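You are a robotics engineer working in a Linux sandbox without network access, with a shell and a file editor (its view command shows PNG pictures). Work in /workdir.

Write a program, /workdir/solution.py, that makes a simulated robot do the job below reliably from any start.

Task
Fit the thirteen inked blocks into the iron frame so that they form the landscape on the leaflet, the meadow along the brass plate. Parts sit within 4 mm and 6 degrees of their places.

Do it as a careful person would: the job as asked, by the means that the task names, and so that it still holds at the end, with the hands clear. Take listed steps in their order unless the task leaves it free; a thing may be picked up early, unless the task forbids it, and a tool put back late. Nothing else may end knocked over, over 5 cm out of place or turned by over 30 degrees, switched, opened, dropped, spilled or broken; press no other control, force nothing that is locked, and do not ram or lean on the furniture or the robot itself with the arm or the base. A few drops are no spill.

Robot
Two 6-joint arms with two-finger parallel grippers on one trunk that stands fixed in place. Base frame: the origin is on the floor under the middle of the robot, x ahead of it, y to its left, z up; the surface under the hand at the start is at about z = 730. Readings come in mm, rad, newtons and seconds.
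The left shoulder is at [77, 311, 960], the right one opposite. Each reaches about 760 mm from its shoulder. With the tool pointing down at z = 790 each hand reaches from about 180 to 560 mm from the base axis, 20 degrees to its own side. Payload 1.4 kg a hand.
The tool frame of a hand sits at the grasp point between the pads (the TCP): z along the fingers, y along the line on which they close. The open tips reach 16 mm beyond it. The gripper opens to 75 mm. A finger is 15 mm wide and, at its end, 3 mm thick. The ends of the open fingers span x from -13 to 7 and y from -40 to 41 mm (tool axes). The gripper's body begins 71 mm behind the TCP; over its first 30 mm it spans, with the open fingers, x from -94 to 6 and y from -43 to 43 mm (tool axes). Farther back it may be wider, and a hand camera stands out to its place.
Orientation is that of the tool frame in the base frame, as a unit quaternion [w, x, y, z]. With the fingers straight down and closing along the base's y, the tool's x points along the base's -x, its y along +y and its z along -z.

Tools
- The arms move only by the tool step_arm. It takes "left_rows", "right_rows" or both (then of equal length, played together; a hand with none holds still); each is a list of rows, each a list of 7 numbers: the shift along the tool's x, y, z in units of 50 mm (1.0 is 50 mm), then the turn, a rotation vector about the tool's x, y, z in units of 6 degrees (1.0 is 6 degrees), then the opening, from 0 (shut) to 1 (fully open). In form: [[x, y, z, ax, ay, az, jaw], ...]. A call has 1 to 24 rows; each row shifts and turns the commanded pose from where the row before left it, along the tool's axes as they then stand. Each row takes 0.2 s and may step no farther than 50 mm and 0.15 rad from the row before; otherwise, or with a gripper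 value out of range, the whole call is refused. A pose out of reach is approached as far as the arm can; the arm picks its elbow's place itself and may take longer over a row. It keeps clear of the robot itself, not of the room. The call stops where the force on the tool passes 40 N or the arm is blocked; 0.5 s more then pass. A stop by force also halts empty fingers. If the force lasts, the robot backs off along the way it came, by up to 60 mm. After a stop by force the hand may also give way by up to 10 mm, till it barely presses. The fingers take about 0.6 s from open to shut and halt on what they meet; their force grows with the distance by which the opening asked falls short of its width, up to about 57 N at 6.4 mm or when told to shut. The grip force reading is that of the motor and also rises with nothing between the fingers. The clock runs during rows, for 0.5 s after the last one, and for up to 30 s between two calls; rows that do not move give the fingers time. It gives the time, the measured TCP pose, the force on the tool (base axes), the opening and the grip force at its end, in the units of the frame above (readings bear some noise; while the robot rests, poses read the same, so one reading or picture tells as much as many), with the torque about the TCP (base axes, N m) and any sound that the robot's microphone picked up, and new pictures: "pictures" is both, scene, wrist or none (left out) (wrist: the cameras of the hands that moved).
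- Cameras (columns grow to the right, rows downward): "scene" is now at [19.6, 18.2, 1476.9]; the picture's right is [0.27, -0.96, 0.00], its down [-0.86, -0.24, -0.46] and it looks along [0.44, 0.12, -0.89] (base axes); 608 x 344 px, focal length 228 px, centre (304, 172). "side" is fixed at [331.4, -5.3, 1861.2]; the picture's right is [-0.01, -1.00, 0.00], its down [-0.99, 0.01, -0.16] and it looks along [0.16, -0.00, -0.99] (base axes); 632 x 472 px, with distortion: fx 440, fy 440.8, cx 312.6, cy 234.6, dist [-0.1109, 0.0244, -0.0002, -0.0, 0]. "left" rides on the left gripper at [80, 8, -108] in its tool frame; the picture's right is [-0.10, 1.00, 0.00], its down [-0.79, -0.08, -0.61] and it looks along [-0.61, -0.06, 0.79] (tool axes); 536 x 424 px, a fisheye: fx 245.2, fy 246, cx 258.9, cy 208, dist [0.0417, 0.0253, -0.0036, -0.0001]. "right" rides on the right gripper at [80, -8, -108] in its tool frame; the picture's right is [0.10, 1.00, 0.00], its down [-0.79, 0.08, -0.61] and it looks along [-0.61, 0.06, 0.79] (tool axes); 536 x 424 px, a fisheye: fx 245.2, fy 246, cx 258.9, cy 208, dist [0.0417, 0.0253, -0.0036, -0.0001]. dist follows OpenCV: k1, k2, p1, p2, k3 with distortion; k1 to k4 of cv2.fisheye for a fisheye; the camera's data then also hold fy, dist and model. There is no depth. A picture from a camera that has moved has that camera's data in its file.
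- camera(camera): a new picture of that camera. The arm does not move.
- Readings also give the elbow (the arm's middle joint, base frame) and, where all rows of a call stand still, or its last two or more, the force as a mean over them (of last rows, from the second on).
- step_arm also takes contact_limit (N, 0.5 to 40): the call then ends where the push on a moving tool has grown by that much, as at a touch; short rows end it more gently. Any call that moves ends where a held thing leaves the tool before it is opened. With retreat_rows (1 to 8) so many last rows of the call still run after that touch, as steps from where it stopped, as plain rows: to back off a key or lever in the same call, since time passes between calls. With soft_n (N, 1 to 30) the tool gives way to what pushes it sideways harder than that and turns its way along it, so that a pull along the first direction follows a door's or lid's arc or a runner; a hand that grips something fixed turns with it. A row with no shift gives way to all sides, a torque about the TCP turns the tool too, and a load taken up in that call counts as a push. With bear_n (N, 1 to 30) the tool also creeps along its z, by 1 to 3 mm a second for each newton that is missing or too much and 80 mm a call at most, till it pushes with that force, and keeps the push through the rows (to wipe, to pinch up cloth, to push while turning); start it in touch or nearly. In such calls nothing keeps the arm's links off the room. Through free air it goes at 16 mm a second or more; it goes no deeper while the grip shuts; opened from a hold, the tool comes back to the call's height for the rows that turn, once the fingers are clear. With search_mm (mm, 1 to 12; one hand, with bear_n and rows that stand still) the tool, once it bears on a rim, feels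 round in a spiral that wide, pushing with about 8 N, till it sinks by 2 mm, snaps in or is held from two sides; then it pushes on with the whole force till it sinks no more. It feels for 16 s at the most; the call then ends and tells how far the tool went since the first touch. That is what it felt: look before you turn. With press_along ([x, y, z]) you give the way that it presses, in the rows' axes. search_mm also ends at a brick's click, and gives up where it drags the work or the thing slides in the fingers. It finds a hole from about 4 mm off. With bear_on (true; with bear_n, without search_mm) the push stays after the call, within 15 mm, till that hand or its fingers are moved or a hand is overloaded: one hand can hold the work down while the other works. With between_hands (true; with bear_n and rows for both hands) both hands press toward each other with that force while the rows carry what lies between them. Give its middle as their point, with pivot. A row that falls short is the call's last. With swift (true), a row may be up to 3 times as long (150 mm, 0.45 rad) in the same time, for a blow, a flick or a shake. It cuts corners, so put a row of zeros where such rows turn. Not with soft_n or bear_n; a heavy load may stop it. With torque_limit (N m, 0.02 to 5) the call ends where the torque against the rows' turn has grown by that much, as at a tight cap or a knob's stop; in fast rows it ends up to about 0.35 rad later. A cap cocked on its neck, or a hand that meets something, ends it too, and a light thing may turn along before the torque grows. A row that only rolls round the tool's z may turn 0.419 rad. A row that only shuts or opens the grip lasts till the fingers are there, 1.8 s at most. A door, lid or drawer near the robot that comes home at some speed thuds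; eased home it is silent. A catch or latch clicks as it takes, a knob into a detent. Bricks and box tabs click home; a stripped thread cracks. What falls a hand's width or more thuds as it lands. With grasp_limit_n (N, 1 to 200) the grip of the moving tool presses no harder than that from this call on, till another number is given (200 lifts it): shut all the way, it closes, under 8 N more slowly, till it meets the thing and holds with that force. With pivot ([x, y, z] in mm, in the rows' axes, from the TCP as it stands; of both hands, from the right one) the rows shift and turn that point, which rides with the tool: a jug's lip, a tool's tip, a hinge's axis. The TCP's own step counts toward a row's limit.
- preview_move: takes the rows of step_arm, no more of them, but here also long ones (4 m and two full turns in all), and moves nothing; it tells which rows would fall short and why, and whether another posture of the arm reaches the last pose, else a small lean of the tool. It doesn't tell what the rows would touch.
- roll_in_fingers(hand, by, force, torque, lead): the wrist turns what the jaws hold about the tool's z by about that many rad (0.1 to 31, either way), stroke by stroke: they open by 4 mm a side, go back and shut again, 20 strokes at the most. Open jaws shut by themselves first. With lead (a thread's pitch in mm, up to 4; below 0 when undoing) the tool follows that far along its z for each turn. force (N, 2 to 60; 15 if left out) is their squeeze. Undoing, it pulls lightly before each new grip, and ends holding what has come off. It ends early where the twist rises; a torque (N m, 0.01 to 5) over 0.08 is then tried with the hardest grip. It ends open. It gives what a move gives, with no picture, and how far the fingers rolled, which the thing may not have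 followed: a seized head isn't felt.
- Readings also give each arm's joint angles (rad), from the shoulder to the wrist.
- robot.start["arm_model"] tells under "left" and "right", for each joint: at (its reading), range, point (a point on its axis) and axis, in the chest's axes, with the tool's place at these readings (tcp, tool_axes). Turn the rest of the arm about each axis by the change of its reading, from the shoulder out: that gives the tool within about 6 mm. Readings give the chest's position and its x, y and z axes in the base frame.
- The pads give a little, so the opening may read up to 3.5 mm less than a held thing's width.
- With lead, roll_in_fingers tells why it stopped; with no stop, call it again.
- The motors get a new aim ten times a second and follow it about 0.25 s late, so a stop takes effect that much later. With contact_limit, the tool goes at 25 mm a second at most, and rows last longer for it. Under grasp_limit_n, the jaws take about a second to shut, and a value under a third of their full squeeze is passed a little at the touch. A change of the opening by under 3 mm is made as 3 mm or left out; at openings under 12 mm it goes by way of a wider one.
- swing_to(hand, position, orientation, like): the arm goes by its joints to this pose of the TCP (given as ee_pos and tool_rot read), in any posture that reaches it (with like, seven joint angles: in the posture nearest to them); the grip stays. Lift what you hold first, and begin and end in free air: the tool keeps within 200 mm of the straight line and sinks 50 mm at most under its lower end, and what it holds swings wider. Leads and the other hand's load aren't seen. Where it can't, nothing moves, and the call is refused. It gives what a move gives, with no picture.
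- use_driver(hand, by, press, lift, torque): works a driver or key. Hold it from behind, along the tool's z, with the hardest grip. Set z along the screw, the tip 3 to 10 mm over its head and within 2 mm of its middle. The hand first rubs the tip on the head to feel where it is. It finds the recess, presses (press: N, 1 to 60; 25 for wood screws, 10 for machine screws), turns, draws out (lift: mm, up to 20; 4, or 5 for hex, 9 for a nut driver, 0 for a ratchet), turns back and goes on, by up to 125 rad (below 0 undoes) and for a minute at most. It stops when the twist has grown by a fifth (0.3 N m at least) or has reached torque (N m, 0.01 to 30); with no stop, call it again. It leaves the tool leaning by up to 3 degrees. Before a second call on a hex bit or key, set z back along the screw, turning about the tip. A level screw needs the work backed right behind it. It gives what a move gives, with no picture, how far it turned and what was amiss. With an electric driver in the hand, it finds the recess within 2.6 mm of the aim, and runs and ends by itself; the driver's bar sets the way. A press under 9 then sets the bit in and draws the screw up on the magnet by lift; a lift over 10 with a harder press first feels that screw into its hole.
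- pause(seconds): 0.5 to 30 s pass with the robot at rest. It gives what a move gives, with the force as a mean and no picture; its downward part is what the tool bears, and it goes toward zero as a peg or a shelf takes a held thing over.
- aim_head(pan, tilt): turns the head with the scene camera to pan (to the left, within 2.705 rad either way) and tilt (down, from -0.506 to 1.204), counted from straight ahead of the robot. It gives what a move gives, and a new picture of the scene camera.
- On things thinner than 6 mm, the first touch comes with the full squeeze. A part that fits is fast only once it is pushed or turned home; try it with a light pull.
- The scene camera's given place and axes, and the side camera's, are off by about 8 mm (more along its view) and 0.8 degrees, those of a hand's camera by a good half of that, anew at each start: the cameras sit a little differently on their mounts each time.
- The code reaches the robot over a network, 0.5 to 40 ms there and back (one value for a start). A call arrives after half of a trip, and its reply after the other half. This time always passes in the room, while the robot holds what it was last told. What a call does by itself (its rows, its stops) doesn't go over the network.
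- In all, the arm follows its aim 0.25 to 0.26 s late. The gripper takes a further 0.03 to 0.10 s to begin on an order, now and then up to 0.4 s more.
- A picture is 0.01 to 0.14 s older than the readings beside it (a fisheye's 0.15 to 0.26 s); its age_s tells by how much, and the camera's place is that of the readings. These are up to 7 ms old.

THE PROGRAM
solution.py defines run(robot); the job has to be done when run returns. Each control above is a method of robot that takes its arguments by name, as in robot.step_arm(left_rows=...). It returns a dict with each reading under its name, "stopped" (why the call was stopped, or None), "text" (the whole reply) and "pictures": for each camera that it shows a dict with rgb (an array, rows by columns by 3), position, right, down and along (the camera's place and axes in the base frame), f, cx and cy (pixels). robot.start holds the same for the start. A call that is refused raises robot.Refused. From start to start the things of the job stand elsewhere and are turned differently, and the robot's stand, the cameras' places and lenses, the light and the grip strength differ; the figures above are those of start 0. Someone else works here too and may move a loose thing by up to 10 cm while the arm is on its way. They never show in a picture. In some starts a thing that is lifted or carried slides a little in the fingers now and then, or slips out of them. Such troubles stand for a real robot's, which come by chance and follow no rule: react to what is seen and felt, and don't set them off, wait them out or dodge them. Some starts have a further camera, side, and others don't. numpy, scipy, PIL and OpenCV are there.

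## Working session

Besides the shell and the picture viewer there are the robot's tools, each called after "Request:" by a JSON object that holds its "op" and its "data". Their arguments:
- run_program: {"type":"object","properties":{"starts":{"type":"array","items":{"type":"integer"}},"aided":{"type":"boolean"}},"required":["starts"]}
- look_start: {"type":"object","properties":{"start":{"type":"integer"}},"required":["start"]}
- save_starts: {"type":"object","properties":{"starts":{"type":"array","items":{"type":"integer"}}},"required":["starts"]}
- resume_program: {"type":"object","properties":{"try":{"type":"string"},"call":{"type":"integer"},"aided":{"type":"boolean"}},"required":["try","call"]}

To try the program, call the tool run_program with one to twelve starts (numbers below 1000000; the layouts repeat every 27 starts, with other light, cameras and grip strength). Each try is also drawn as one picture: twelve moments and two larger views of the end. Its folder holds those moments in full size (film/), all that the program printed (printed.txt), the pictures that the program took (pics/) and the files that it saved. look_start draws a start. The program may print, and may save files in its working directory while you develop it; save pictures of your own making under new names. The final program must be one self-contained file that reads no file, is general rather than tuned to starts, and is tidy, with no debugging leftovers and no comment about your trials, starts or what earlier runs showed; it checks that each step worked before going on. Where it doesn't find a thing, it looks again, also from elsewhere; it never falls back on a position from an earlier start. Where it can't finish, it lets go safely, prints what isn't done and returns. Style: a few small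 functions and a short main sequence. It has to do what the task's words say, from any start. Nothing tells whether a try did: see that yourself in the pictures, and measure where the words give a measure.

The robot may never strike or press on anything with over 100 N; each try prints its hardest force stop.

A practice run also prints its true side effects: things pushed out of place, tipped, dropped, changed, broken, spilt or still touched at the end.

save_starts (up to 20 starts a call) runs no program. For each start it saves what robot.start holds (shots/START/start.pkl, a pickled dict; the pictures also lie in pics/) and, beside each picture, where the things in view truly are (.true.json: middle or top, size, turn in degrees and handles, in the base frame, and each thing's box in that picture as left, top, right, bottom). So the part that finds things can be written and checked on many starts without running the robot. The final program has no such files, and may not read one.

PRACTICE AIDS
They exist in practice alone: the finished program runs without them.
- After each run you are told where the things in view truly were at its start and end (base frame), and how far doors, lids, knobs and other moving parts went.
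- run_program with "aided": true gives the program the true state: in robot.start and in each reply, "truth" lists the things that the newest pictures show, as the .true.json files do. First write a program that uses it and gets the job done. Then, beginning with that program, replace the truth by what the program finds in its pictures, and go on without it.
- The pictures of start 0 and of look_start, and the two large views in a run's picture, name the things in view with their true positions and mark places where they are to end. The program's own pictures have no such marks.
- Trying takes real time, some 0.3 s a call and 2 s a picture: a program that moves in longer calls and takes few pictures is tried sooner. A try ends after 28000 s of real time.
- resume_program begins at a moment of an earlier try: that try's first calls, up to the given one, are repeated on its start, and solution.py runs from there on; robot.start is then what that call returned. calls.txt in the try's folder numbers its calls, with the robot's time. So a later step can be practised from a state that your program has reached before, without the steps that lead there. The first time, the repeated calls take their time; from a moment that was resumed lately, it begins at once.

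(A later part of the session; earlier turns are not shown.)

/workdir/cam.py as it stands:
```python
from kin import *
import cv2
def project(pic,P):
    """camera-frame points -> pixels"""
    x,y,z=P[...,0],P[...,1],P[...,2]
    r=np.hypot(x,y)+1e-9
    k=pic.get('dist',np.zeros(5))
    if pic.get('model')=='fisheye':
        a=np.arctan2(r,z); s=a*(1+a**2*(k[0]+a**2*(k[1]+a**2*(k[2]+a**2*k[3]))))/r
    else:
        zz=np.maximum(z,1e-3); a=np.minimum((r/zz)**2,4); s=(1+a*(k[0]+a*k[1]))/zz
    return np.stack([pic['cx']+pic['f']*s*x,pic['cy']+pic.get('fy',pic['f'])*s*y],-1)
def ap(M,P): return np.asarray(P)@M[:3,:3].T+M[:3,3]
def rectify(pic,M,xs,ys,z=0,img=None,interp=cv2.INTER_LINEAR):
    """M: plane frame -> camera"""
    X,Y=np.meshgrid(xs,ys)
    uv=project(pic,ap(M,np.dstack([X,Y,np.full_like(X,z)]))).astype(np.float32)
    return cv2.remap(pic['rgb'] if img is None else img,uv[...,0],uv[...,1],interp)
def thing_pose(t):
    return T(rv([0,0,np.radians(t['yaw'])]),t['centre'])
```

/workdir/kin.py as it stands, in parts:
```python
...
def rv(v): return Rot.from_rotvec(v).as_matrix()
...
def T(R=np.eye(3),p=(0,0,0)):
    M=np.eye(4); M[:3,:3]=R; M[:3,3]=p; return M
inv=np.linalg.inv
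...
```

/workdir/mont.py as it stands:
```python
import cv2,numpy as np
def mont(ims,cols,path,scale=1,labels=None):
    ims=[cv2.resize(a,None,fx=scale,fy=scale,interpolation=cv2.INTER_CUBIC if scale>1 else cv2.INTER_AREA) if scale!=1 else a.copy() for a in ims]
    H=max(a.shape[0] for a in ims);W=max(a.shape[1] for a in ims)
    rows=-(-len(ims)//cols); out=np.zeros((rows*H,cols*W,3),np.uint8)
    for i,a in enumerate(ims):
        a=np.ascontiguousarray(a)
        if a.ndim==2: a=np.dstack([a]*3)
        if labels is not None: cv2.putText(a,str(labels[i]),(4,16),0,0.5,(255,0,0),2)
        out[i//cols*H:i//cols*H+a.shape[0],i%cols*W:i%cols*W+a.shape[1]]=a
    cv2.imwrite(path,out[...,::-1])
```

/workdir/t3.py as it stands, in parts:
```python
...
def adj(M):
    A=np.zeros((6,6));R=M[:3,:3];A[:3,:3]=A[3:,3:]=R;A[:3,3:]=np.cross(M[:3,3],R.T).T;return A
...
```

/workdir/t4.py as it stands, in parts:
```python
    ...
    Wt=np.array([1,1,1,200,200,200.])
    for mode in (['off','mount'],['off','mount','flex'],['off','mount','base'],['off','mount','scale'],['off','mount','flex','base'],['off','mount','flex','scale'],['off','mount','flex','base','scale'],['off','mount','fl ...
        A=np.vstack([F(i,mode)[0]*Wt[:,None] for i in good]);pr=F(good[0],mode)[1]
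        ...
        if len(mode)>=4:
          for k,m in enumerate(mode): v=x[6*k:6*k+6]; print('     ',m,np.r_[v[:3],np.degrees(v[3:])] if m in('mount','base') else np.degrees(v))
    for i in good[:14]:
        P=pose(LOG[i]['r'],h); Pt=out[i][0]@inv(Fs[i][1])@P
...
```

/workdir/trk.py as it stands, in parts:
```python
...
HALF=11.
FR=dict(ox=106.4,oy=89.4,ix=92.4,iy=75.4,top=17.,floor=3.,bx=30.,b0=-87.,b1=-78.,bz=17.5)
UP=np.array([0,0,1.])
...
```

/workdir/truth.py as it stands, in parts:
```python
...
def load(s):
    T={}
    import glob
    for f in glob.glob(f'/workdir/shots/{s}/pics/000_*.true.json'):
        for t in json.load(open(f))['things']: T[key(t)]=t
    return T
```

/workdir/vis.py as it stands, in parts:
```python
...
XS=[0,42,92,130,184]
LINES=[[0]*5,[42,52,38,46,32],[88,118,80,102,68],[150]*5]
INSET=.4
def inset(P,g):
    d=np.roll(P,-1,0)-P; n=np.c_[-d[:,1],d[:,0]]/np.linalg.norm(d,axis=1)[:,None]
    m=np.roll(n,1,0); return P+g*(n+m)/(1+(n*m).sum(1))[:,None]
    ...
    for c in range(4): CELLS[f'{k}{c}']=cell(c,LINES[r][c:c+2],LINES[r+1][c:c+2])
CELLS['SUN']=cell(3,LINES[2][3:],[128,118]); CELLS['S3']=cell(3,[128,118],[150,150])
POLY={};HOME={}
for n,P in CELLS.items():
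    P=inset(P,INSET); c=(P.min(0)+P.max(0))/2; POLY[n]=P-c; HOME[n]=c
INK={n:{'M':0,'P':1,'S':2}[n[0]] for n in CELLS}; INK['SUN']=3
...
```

```bash
cd /workdir; python3 - <<'E'
s=open('vis.py').read()
s=s.replace("[42,52,38,46,32],[88,118,80,102,68]","[40,52,36,46,30],[88,116,80,100,66]").replace("[128,118]","[126,118]").replace("INSET=.4","INSET=.3")
s=s.replace("P=inset(P,INSET); c=","P=P+INSET*np.array([[1,1],[-1,1],[-1,-1],[1,-1]]); c=")
open('vis.py','w').write(s)
s=open('trk.py').read()
s=s.replace("ox=106.4,oy=89.4,ix=92.4,iy=75.4,top=17.,floor=3.,bx=30.,b0=-87.,b1=-78.,bz=17.5","ox=106.3,oy=89.3,ix=92.3,iy=75.3,top=16.,floor=5.,bx=30.,b0=-86.5,b1=-78.,bz=17.")
open('trk.py','w').write(s)
E
python3 t5.py 004_start0 0 5 | tail -36
python3 - <<'E'
s=open('/workdir/t4.py').read()
s=s.replace("sgn=(Jc","arm=(adj(inv(C0)@T(rv([0,0,-qq[0]*(1 if h=='left' else -1)]),C0[:3,3])),[10]*3+[1e-5]*3),sgn=(Jc")
a=s.index("for mode in (");b=s.index("\n",a)
s=s[:a]+"for mode in (['off','mount','flex'],['off','mount','flex','base'],['off','mount','flex','arm'],['off','mount','flex','arm','sgn'],['off','mount','flex','base','arm','sgn','play']):"+s[b:]
s=s.replace("('mount','base')","('mount','base','arm')").replace("good[:14]","[]")
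open('/workdir/t4.py','w').write(s)
E
python3 t4.py 004_start0 0
```

```text
('bias', np.float64(1.0), 'left') [-0.19]
('bias', np.float64(1.0), 'right') [-0.11]
('f', 0, 0) [-0.08]
('f', 0, 1) [-0.11]
('f', 1, 0) [0.04]
('f', 1, 1) [-0.21]
('f', 2, 0) [0.04]
('f', 2, 1) [-0.29]
('f', 3, 0) [-0.03]
('f', 3, 1) [-0.22]
('f', 4, 16) [-0.19]
('f', 4, 17) [0.22]
('f', 4, 18) [0.13]
('f', 4, 19) [0.06]
('fz', 0) [0.02]
('fz', 1) [-0.19]
('fz', 2) [0.47]
('fz', 3) [0.13]
('fz', 4) [0.2]
('inset', np.float64(0.0)) [-0.01]
('inset', np.float64(1.0)) [-0.04]
('z', np.float64(0.0)) [-0.39]
('z', np.float64(1.0)) [-0.27]
M0 [[-0.04, -0.02], [-0.08, -0.03], [0.04, 0.04], [0.03, 0.01]] [-0.03  0.04 -0.  ]
M1 [[-0.16, -0.03], [-0.1, -0.01], [-0.01, 0.06], [-0.16, 0.04]] [0.01 0.05 0.  ]
M2 [[-0.02, 0.07], [-0.04, 0.04], [-0.05, -0.01], [-0.02, -0.04]] [-0.02  0.05 -0.  ]
M3 [[-0.01, -0.07], [-0.09, -0.04], [0.07, -0.07], [0.07, -0.08]] [-0.07  0.04 -0.  ]
P0 [[0.0, -0.0], [-0.03, 0.14], [-0.0, -0.1], [0.08, -0.0]] [ 0.06 -0.15  0.  ]
P1 [[0.09, -0.03], [-0.04, -0.0], [0.03, 0.03], [0.18, -0.06]] [ 0.01 -0.03 -0.  ]
P2 [[0.06, 0.02], [-0.12, 0.15], [-0.1, 0.01], [0.06, -0.03]] [-0.04 -0.06  0.  ]
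P3 [[-0.14, -0.02], [-0.11, -0.0], [-0.08, 0.05], [-0.26, -0.14]] [ 0.03 -0.01 -0.  ]
S0 [[0.18, -0.05], [0.03, 0.02], [0.02, 0.04], [0.08, 0.01]] [ 0.   -0.04 -0.  ]
S1 [[-0.05, -0.01], [0.03, 0.07], [-0.03, 0.04], [0.03, -0.02]] [-0.   -0.03  0.  ]
S2 [[0.0, -0.02], [0.02, 0.04], [0.12, -0.02], [-0.0, -0.04]] [0.   0.04 0.  ]
S3 [[-0.11, -0.09], [0.03, -0.04], [0.06, 0.15], [-0.0, 0.05]] [ 0.03  0.09 -0.01]
SUN [[0.12, 0.02], [0.12, 0.05], [0.13, 0.07], [0.15, 0.04]] [-0.03 -0.01  0.  ]
left ['off', 'mount', 'flex'] rms [4.69 2.72 3.14 1.21 1.19 0.9 ]
left ['off', 'mount', 'flex', 'base'] rms [2.2  1.81 1.96 0.74 0.81 0.54]
      off [-0.01 -2.54 -1.54  7.35  0.08 -0.46]
      mount [ 1.04 -0.93  2.07 -0.18  0.08 -0.03]
      flex [ 0.    2.85 -2.26  4.94  1.61  0.  ]
      base [ 12.84   0.12 -24.81  -0.16  -1.29   0.  ]
left ['off', 'mount', 'flex', 'arm'] rms [4.54 2.21 3.09 1.   1.13 1.05]
      off [ 0.22 -0.57 -4.07  6.32  0.39 -0.22]
      mount [ 0.   -0.84  2.87 -0.1  -0.04 -0.06]
      flex [ 0.    1.16  1.24  3.33 -1.52 -0.16]
      arm [  6.71   5.63 -15.34  -0.    -0.     0.  ]
left ['off', 'mount', 'flex', 'arm', 'sgn'] rms [4.53 2.21 3.09 1.01 1.15 1.04]
      off [ 0.22 -0.56 -3.89  6.32  0.4  -0.22]
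      mount [ 0.   -0.79  2.83 -0.1  -0.04 -0.06]
      flex [ 0.    1.17  1.18  3.24 -0.09 -0.14]
      arm [  6.68   5.65 -15.43  -0.    -0.     0.  ]
      sgn [ 0.   -0.02 -0.16  0.01 -0.06 -0.56]
left ['off', 'mount', 'flex', 'base', 'arm', 'sgn', 'play'] rms [1.59 1.55 1.14 0.6  0.67 0.64]
      off [ 0.62  0.58 -4.59  6.68  0.06  0.1 ]
      mount [ 1.09 -0.5   2.45 -0.02  0.2   0.01]
      flex [0.   1.43 1.26 4.44 0.51 0.02]
      base [17.51 -1.75 -8.74 -0.1  -1.29 -0.1 ]
      arm [-9.82  5.65 -8.74  0.    0.    0.  ]
      sgn [ 0.    0.02 -0.18 -0.11  0.03  0.07]
      play [-0.22 -0.09 -0.09  0.11 -0.06 -0.03]
right ['off', 'mount', 'flex'] rms [2.93 2.49 1.79 0.93 0.78 0.68]
right ['off', 'mount', 'flex', 'base'] rms [1.09 1.18 1.   0.61 0.44 0.42]
      off [-0.27 -1.34 -1.86  6.01 -0.41 -3.2 ]
      mount [-5.26  1.84 12.09 -0.01  0.51  0.01]
      flex [ 0.    1.33 -1.58  2.54  2.73 -0.05]
      base [  9.38   0.89 -18.75   0.13  -0.58  -0.04]
right ['off', 'mount', 'flex', 'arm'] rms [2.8  1.88 1.78 0.81 0.63 0.63]
      off [-0.76 -0.69 -3.03  5.9  -0.29 -3.4 ]
      mount [-4.66  0.69 13.7  -0.    0.75 -0.1 ]
      flex [ 0.    0.79 -0.48  1.92  1.75 -0.11]
      arm [  6.27   0.87 -14.1    0.    -0.     0.  ]
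right ['off', 'mount', 'flex', 'arm', 'sgn'] rms [2.79 1.88 1.77 0.78 0.63 0.63]
      off [-0.76 -0.65 -3.06  5.92 -0.31 -3.42]
      mount [-4.64  0.54 13.82  0.02  0.75 -0.1 ]
      flex [ 0.    0.78 -0.28  1.38 -1.77 -0.1 ]
      arm [  6.24   0.91 -14.01   0.    -0.     0.  ]
      sgn [ 0.   -0.03 -0.12  0.04  0.16 -0.4 ]
right ['off', 'mount', 'flex', 'base', 'arm', 'sgn', 'play'] rms [0.78 0.84 0.79 0.55 0.42 0.3 ]
      off [-0.15  0.06 -2.93  5.56 -0.38 -3.21]
      mount [-5.24  2.19 12.18  0.04  0.48  0.02]
      flex [ 0.    0.74 -0.15  1.46  0.57 -0.01]
      base [11.42  2.29 -7.3   0.14 -0.55 -0.02]
      arm [-4.3  -0.69 -7.3  -0.    0.    0.  ]
      sgn [ 0.    0.   -0.12  0.03  0.08 -0.04]
      play [-0.19 -0.03 -0.11 -0.04 -0.05 -0.  ]
```

```bash
cd /workdir; python3 -c "
from mont import *
import pickle
st,LOG=pickle.load(open('runs/004_start0/log.pkl','rb'))
ims=[]
for h in('left','right'):
    A=np.array([e['r']['pictures'][h]['rgb'] for e in LOG if e['h']==h and e['r'].get('pictures') and e['tag']!='jaw'])
    m=A.mean(0); m=(255*(m/m[150:300].max())**.8).clip(0,255).astype(np.uint8)
    ims.append(cv2.resize(m[155:300,140:390],None,fx=3.6,fy=3.6,interpolation=cv2.INTER_CUBIC))
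for h in('left','right'):
    a=[e['r']['pictures'][h]['rgb'] for e in LOG if e['h']==h and e['tag']=='jaw']
    ims.append(cv2.resize(np.hstack([(255*(x[155:300,200:325]/255.)**.6).astype(np.uint8) for x in a[2:]]),None,fx=3.6,fy=3.6,interpolation=cv2.INTER_CUBIC))
mont(ims,2,'v/a.png')
"
```

```text
(no output)
```

View /workdir/v/a.png

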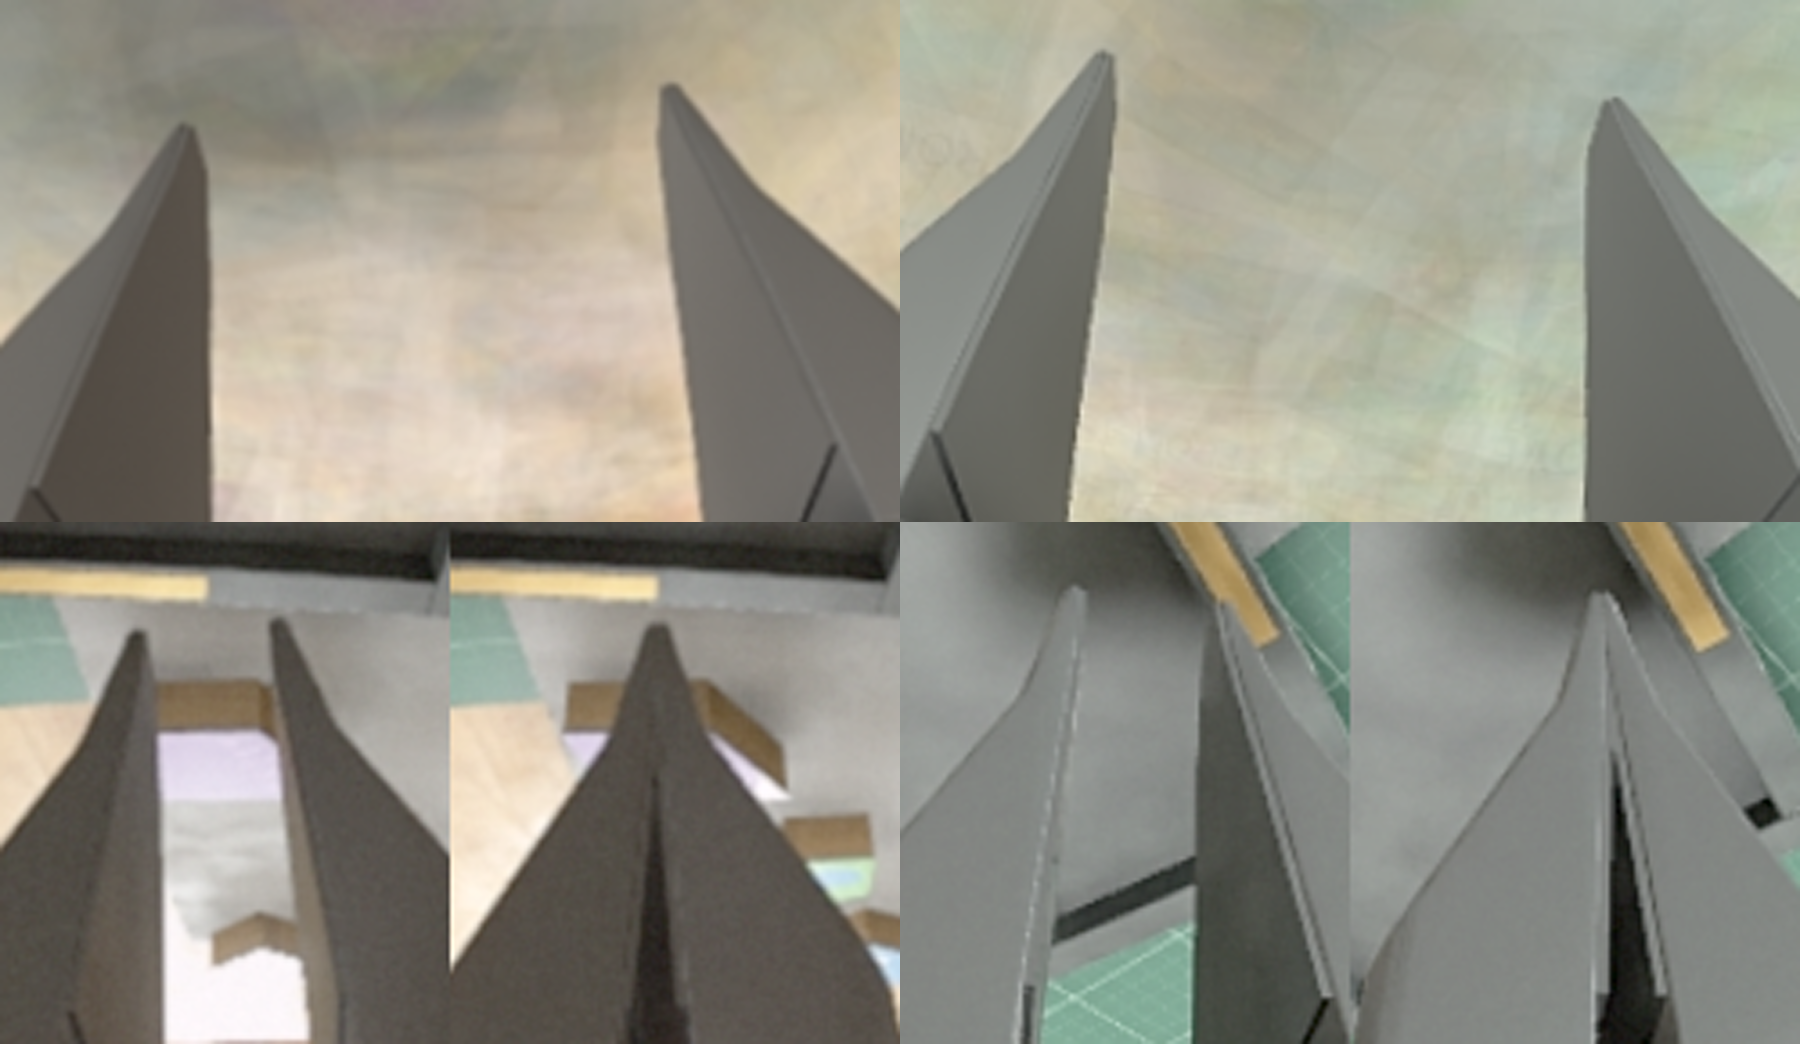

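```bash
cd /workdir && ls -la && cat kin.py exp_head.py
```

```text
total 100
drwxr-xr-x  7 agent agent 4096 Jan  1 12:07 .
drwxr-xr-x 22 root  root  4096 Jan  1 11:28 ..
-rw-r--r--  1 agent agent  901 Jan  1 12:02 cam.py
-rw-r--r--  1 agent agent 1851 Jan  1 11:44 exp1.py
-rw-r--r--  1 agent agent 2332 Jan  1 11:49 exp2.py
-rw-r--r--  1 agent agent 2492 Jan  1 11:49 exp_head.py
-rw-r--r--  1 agent agent 1939 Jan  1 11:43 kin.py
-rw-r--r--  1 agent agent  654 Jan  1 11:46 mont.py
drwxr-xr-x  2 agent agent 4096 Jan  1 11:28 pics
drwxr-xr-x  4 agent agent 4096 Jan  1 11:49 runs
drwxr-xr-x 29 agent agent 4096 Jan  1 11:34 shots
-rw-r--r--  1 agent agent 6763 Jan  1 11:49 solution.py
drwxr-xr-x  3 agent agent 4096 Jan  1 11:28 start0
-rw-r--r--  1 agent agent  961 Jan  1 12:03 t1.py
-rw-r--r--  1 agent agent 2633 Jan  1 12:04 t2.py
-rw-r--r--  1 agent agent 2706 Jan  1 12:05 t3.py
-rw-r--r--  1 agent agent 1696 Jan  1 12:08 t4.py
-rw-r--r--  1 agent agent 3861 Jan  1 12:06 t5.py
-rw-r--r--  1 agent agent 4484 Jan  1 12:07 t6.py
-rw-r--r--  1 agent agent 3822 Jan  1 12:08 trk.py
-rw-r--r--  1 agent agent  552 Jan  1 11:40 truth.py
drwxr-xr-x  2 agent agent 4096 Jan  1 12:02 v
-rw-r--r--  1 agent agent 2253 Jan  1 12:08 vis.py
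import numpy as np
from scipy.spatial.transform import Rotation as Rot
def rv(v): return Rot.from_rotvec(v).as_matrix()
def lg(R): return Rot.from_matrix(R).as_rotvec()
def T(R=np.eye(3),p=(0,0,0)):
    M=np.eye(4); M[:3,:3]=R; M[:3,3]=p; return M
inv=np.linalg.inv
def quat(q): return Rot.from_quat([q[1],q[2],q[3],q[0]]).as_matrix()
def pose(r,h): return T(quat(r[h+'_tool_rot']),r[h+'_ee_pos'])
def campose(p): 
    R=np.array([p['right'],p['down'],p['along']]).T
    U,_,V=np.linalg.svd(R); return T(U@V,p['position'])
def down(p,yaw=0,tilt=0,lean=0):
    R=rv([0,0,yaw])@rv([lean,0,0])@rv([0,-tilt,0])@np.diag([-1.,1,-1])
    return T(R,p)
class Kin:
    def __init__(s,start,h):
        m=start['arm_model'][h]; k=[0,1,3,4,5,6]
        s.k=k
        C=T(np.array(start['chest axes']).T,start['chest position'])
        s.q0=np.array(m['at'])[k]; s.lim=np.array(m['range'])[k]
        s.pt=np.array(m['point'])[k]@C[:3,:3].T+C[:3,3]; s.ax=np.array(m['axis'])[k]@C[:3,:3].T
        s.ax/=np.linalg.norm(s.ax,axis=1)[:,None]
        s.T0=C@T(np.array(m['tool_axes']).T,m['tcp'])
    def fk(s,q):
        M=np.eye(4); A=[];P=[]
        Rs=rv(s.ax*(q-s.q0)[:,None])
        for i in range(6):
            A.append(M[:3,:3]@s.ax[i]); P.append(M[:3,:3]@s.pt[i]+M[:3,3])
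            M=M@T(Rs[i],s.pt[i]-Rs[i]@s.pt[i])
        M=M@s.T0; A=np.array(A);P=np.array(P)
        J=np.vstack([np.cross(A,M[:3,3]-P).T,A.T])
        return M,J
    def ik(s,G,q=None,margin=0.03,n=40):
        q=(s.q0 if q is None else q).copy()
        W=np.array([1,1,1,200,200,200.])
        for _ in range(n):
            M,J=s.fk(q)
            e=np.r_[G[:3,3]-M[:3,3],lg(G[:3,:3]@M[:3,:3].T)]*W
            if np.abs(e).max()<.05: break
            Jw=J*W[:,None]
            d=np.linalg.solve(Jw.T@Jw+25*np.eye(6),Jw.T@e)
            d*=min(1,.5/np.abs(d).max())
            q=np.clip(q+d,s.lim[:,0]+margin,s.lim[:,1]-margin)
        return q,np.linalg.norm(e)
import pickle,os,time
LOG=[]
d=np.radians
BACK=np.array([-.02,-.035,-.035,.04,-.035,-.035])
class Arm:
    def __init__(s,robot,h):
        s.r=robot;s.h=h;s.last=robot.start;s.K=Kin(robot.start,h);s.q=s.K.ik(pose(robot.start,h),None,0)[0];s.jaw=1
        s.cmd=s.K.fk(s.q)[0]
        s.base=np.array([60,300 if h=='left' else -300.])
    def solve(s,G):
        sg=1 if s.h=='left' else -1
        a=np.arctan2(*(G[1::-1,3]-s.base[::-1]))
        q,e=s.K.ik(G,np.array([-a*sg,1,1,1,1.57,0]),0.09,80)
        return q if e<.5 and q[2]>.3 else None
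    def rows(s,qs,jaws=None,step=40,turn=.12):
        rows=[]
            if jaws is not None: s.jaw=jaws[k]
            n=1
            while True:
                Ms=[s.cmd]+[s.K.fk(s.q+(q-s.q)*(i+1)/n)[0] for i in range(n)]
                D=[inv(a)@b for a,b in zip(Ms,Ms[1:])]
                m=max(max(np.linalg.norm(x[:3,3])/step,np.linalg.norm(lg(x[:3,:3]))/turn) for x in D)
                if m<=1: break
                n=max(n+1,int(n*m))
            rows+=[[*map(float,x[:3,3]/50),*map(float,lg(x[:3,:3])/d(6)),float(s.jaw)] for x in D]
            s.q=q;s.cmd=Ms[-1]
        return rows
    def play(s,rows,tag='',**kw):
        while rows:
            k=dict(kw)
            if len(rows)>24: k.pop('pictures',None)
            r=s.r.step_arm(**{s.h+'_rows':rows[:24]},**k); rows=rows[24:]
            if r['stopped'] or 'short by' in r['text']: print('TROUBLE',r['text']); break
        s.last=r; M=pose(r,s.h);G=s.cmd
        qm=s.K.ik(M,s.q,0)[0]
        print(tag,s.h,'t',r['t'],'pos',M[:3,3],'err',np.round(M[:3,3]-G[:3,3],1),'dq',np.round(1e3*(qm-s.q)),'F',r[s.h+'_ft_force'],'w',r[s.h+'_width'],r[s.h+'_grasp_force'],r['stopped'])
        LOG.append(dict(tag=tag,h=s.h,cmd=G,q=s.q,r=dict(r)))
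        return r
    def go(s,G,jaw=None,tag='',back=0,hold=0,step=40,turn=.12,**kw):
        if jaw is not None: s.jaw=jaw
        q=s.solve(G)
        if q is None: print('unreachable',tag,G[:3,3]); return None
        qs=([q+back*BACK]*2 if back else [])+[q]*(1+hold)
        return s.play(s.rows(qs,None,step,turn),tag,**kw)
    def home(s):
        s.go(down([250,s.base[1]*1.4,950],np.sign(s.base[1])*.3),tag='home')
    def pic(s,tag=''):
        r=s.r.camera(camera=s.h); LOG.append(dict(tag=tag,h=s.h,cmd=s.cmd,q=s.q,r={**s.last,**r})); return r
    def heading(s,p): return np.arctan2(p[1]-s.base[1],p[0]-s.base[0])
def save(robot): pickle.dump((robot.start,LOG),open('log.pkl','wb'))
```

```bash
cd /workdir && cat cam.py vis.py trk.py truth.py mont.py
```

```text
from kin import *
import cv2
def project(pic,P):
    """camera-frame points -> pixels"""
    x,y,z=P[...,0],P[...,1],P[...,2]
    r=np.hypot(x,y)+1e-9
    k=pic.get('dist',np.zeros(5))
    if pic.get('model')=='fisheye':
        a=np.arctan2(r,z); s=a*(1+a**2*(k[0]+a**2*(k[1]+a**2*(k[2]+a**2*k[3]))))/r
    else:
        zz=np.maximum(z,1e-3); a=np.minimum((r/zz)**2,4); s=(1+a*(k[0]+a*k[1]))/zz
    return np.stack([pic['cx']+pic['f']*s*x,pic['cy']+pic.get('fy',pic['f'])*s*y],-1)
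def ap(M,P): return np.asarray(P)@M[:3,:3].T+M[:3,3]
def rectify(pic,M,xs,ys,z=0,img=None,interp=cv2.INTER_LINEAR):
    """M: plane frame -> camera"""
    X,Y=np.meshgrid(xs,ys)
    uv=project(pic,ap(M,np.dstack([X,Y,np.full_like(X,z)]))).astype(np.float32)
    return cv2.remap(pic['rgb'] if img is None else img,uv[...,0],uv[...,1],interp)
def thing_pose(t):
    return T(rv([0,0,np.radians(t['yaw'])]),t['centre'])
from cam import *
XS=[0,42,92,130,184]
LINES=[[0]*5,[40,52,36,46,30],[88,116,80,100,66],[150]*5]
INSET=.3
def inset(P,g):
    d=np.roll(P,-1,0)-P; n=np.c_[-d[:,1],d[:,0]]/np.linalg.norm(d,axis=1)[:,None]
    m=np.roll(n,1,0); return P+g*(n+m)/(1+(n*m).sum(1))[:,None]
def cell(c,lo,hi): return np.array([[XS[c],lo[0]],[XS[c+1],lo[1]],[XS[c+1],hi[1]],[XS[c],hi[0]]],float)-[92,75]
CELLS={}
for r,k in enumerate('MPS'):
    for c in range(4): CELLS[f'{k}{c}']=cell(c,LINES[r][c:c+2],LINES[r+1][c:c+2])
CELLS['SUN']=cell(3,LINES[2][3:],[126,118]); CELLS['S3']=cell(3,[126,118],[150,150])
POLY={};HOME={}
for n,P in CELLS.items():
    P=P+INSET*np.array([[1,1],[-1,1],[-1,-1],[1,-1]]); c=(P.min(0)+P.max(0))/2; POLY[n]=P-c; HOME[n]=c
INK={n:{'M':0,'P':1,'S':2}[n[0]] for n in CELLS}; INK['SUN']=3
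def unproject(pic,uv):
    x=(uv[...,0]-pic['cx'])/pic['f']; y=(uv[...,1]-pic['cy'])/pic.get('fy',pic['f'])
    r=np.hypot(x,y)+1e-9; a=np.linspace(0,1.6 if pic.get('model')=='fisheye' else 1.1,400)
    tab=(project(pic,np.c_[np.sin(a),0*a,np.cos(a)])[:,0]-pic['cx'])/pic['f']
    a=np.interp(r,tab,a); return np.stack([np.sin(a)*x/r,np.sin(a)*y/r,np.cos(a)],-1)
def on_plane(pic,C,uv,z):
    d=unproject(pic,uv)@C[:3,:3].T
    return C[:3,3]+d*((z-C[2,3])/np.minimum(d[...,2],-1e-3))[...,None]
def inks(rgb):
    h,s,v=cv2.split(cv2.cvtColor(cv2.GaussianBlur(rgb,(0,0),.6).astype(np.float32)/255,cv2.COLOR_RGB2HSV))
    return [(h>75)&(h<135)&(s>.25)&(v>.15),(h>255)&(h<310)&(s>.2)&(v>.12),(h>190)&(h<228)&(s>.25)&(v>.2),(h>36)&(h<60)&(s>.62)&(v>.3)]
def sample(img,uv):
    s=uv.shape[:-1]; uv=uv.reshape(s[0],-1,2).astype(np.float32)
    return cv2.remap(img,uv[...,0],uv[...,1],cv2.INTER_LINEAR,borderMode=cv2.BORDER_REPLICATE).reshape(*s,-1)
def exp6(x): return T(rv(x[3:]),x[:3])
def log6(M): return np.r_[M[:3,3],lg(M[:3,:3])]
def jac(pic,M,P):
    Q=ap(M,P); u=project(pic,Q)
    D=np.stack([(project(pic,Q+.01*M[:3,i])-u)/.01 for i in range(3)],-1)
    return u,np.concatenate([D,np.cross(P[:,None],D)],-1)
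def pnp(pic,M,P,uv,prior=None):
    for _ in range(8):
        u,J=jac(pic,M,P); J=J.reshape(-1,6)
        M=M@exp6(np.linalg.solve(J.T@J+np.diag([1e-4]*3+[1.]*3),J.T@(uv-u).ravel()))
    return M,np.sqrt(np.mean((project(pic,ap(M,P))-uv)**2))
from vis import *
HALF=11.
FR=dict(ox=106.3,oy=89.3,ix=92.3,iy=75.3,top=16.,floor=5.,bx=30.,b0=-86.5,b1=-78.,bz=17.)
UP=np.array([0,0,1.])
def prism(P,z0,z1):
    d=np.roll(P,-1,0)-P; n=np.c_[d[:,1],-d[:,0],np.zeros(len(P))]/np.linalg.norm(d,axis=1)[:,None]
    return np.vstack([np.c_[n,(n[:,:2]*P).sum(1)],[0,0,1,z1],[0,0,-1,-z0]])
def rect(x0,x1,y0,y1): return np.array([[x0,y0],[x1,y0],[x1,y1],[x0,y1]],float)
def edge(a,b,n1,n2,kind,eid,gap):
    a,b=np.array(a,float),np.array(b,float); L=np.linalg.norm(b-a); k=max(2,int(L/gap))
    t=np.linspace(2.5,L-2.5,k)[:,None]/L
    return np.c_[a+t*(b-a),np.tile(np.r_[(b-a)/L,n1,n2,kind,eid],(k,1))]
def block_model(P):
    S=prism(P,-HALF,HALF); E=[]
    for i in range(4):
        a,b,n=P[i],P[(i+1)%4],S[i,:3]
        E+=[edge([*a,HALF],[*b,HALF],UP,n,0,i,3),edge([*a,-HALF],[*b,-HALF],n,n,1,4+i,4),edge([*a,-HALF],[*a,HALF-2],n,S[(i-1)%4,:3],2,8+i,4)]
    return np.vstack(E),[S]
def frame_model(F=FR):
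    O=rect(-F['ox'],F['ox'],-F['oy'],F['oy']); I=rect(-F['ix'],F['ix'],-F['iy'],F['iy']); B=rect(-F['bx'],F['bx'],F['b0'],F['b1'])
    N=prism(O,0,1)[:4,:3]; E=[];S=[]
    for i in range(4):
        j=(i+1)%4;n=N[i]
        E+=[edge([*O[i],F['top']],[*O[j],F['top']],UP,n,3,i,5),edge([*I[j],F['top']],[*I[i],F['top']],UP,-n,3,4+i,5),
            edge([*O[i],0],[*O[j],0],n,n,4,8+i,6),edge([*I[j],F['floor']],[*I[i],F['floor']],-n,-n,4,12+i,6),
            edge([*B[i],F['bz']],[*B[j],F['bz']],UP,UP,5,16+i,4)]
        S.append(prism(np.array([O[i],O[j],I[j],I[i]]),0,F['top']))
    return np.vstack(E),S
MODEL={n:block_model(P) for n,P in POLY.items()}; MODEL['frame']=frame_model()
def hidden(P,eye,solid):
    """Which of the points does the convex solid hide from the eye?"""
    a=solid[:,3]-.3-solid[:,:3]@eye; b=(P-eye)@solid[:,:3].T
    t=a/np.where(np.abs(b)<1e-9,1e-9,b)
    return np.where(b<0,t,0).max(1)<np.minimum(np.where(b>=0,t,1).min(1),1)
def finger_mask(pic,width=75):
    m=np.ones(pic['rgb'].shape[:2],np.uint8)
    if pic.get('model')!='fisheye': return m
    m[:]=0; cv2.circle(m,(int(pic['cx']),int(pic['cy'])),282,1,-1); m[:3]=0;m[:,:3]=0;m[:,-3:]=0;m[305:]=0
    for s in(-1,1):
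        x=263+s*width*.88
        cv2.fillPoly(m,[np.int32([[x-s*10,160],[x+s*12,160],[x+s*125,290],[x+s*125,330],[x-s*14,330]])],0)
    return m
def prep(pic):
    if 'img' not in pic: pic['img']=cv2.GaussianBlur(pic['rgb'].astype(np.float32),(0,0),.5)
    return pic['img']
def visible(pic,name,M,others,mask):
    E=MODEL[name][0]; eye=inv(M)[:3,3]; v=eye-E[:,:3]; v/=np.linalg.norm(v,axis=1)[:,None]
    f1,f2=(v*E[:,6:9]).sum(1),(v*E[:,9:12]).sum(1)
    ok=np.maximum(f1,f2)>np.where(E[:,12]==0,.12,.2)
    u=project(pic,ap(M,E[:,:3])).round().astype(int); H,W=mask.shape
    ok&=mask[u[:,1].clip(0,H-1),u[:,0].clip(0,W-1)]>0
    ok&=(u>1).all(1)&(u<[W-2,H-2]).all(1)
    for n,B in [(name,M)]+others:
        X=inv(B)@M; 
        for S in MODEL[n][1]: ok&=~hidden(ap(X,E[:,:3]),inv(B)[:3,3],S)
    return E[ok]
def measure(pic,M,E,reach):
    """-> u, normal, J, offset, strength"""
    u,J=jac(pic,M,E[:,:3]); t=np.einsum('nij,nj->ni',J[:,:,:3],E[:,3:6]); t/=np.linalg.norm(t,axis=1)[:,None]
    n=np.c_[-t[:,1],t[:,0]]
    s=np.arange(-2*reach-4,2*reach+4.1)*.5
    uv=u[:,None,None]+s[None,:,None,None]*n[:,None,None]+np.arange(-2,3)[None,None,:,None]*t[:,None,None]
    prof=sample(prep(pic),uv).mean(2)
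    g=np.linalg.norm(prof[:,2:]-prof[:,:-2],axis=2)/np.sqrt(prof[:,1:-1].mean(2)+20)
    s=s[1:-1]
    peak=(g[:,1:-1]>=g[:,:-2])&(g[:,1:-1]>g[:,2:])
    sc=np.where(peak,np.sqrt(g[:,1:-1])*np.exp(-.5*(s[1:-1]/(.7*reach))**2),0)
    k=sc.argmax(1)+1; i=np.arange(len(k))
    a,b,c=g[i,k-1],g[i,k],g[i,k+1]
    off=s[k]+.25*(a-c)/np.minimum(a-2*b+c,-1e-6)
    good=sc.max(1)>0
    return u,n,np.einsum('ni,nij->nj',n,J),np.where(good,off,0),b*good
import json,pickle
SZ=[(41,51),(49,51),(37,45),(53,45),(41,75),(49,79),(37,63),(53,69),(41,61),(49,69),(37,69),(53,59),(53,31)]
NM=['M0','M1','M2','M3','P0','P1','P2','P3','S0','S1','S2','SUN','S3']
def key(t):
    if 'block' in t['name']:
        s=(round(t['size'][0]),round(t['size'][1]))
        return NM[SZ.index(s)] if s in SZ else (t['name'],s)
    return t['name']
def load(s):
    T={}
    import glob
    for f in glob.glob(f'/workdir/shots/{s}/pics/000_*.true.json'):
        for t in json.load(open(f))['things']: T[key(t)]=t
    return T
import cv2,numpy as np
def mont(ims,cols,path,scale=1,labels=None):
    ims=[cv2.resize(a,None,fx=scale,fy=scale,interpolation=cv2.INTER_CUBIC if scale>1 else cv2.INTER_AREA) if scale!=1 else a.copy() for a in ims]
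    H=max(a.shape[0] for a in ims);W=max(a.shape[1] for a in ims)
    rows=-(-len(ims)//cols); out=np.zeros((rows*H,cols*W,3),np.uint8)
    for i,a in enumerate(ims):
        a=np.ascontiguousarray(a)
        if a.ndim==2: a=np.dstack([a]*3)
        if labels is not None: cv2.putText(a,str(labels[i]),(4,16),0,0.5,(255,0,0),2)
        out[i//cols*H:i//cols*H+a.shape[0],i%cols*W:i%cols*W+a.shape[1]]=a
    cv2.imwrite(path,out[...,::-1])
```

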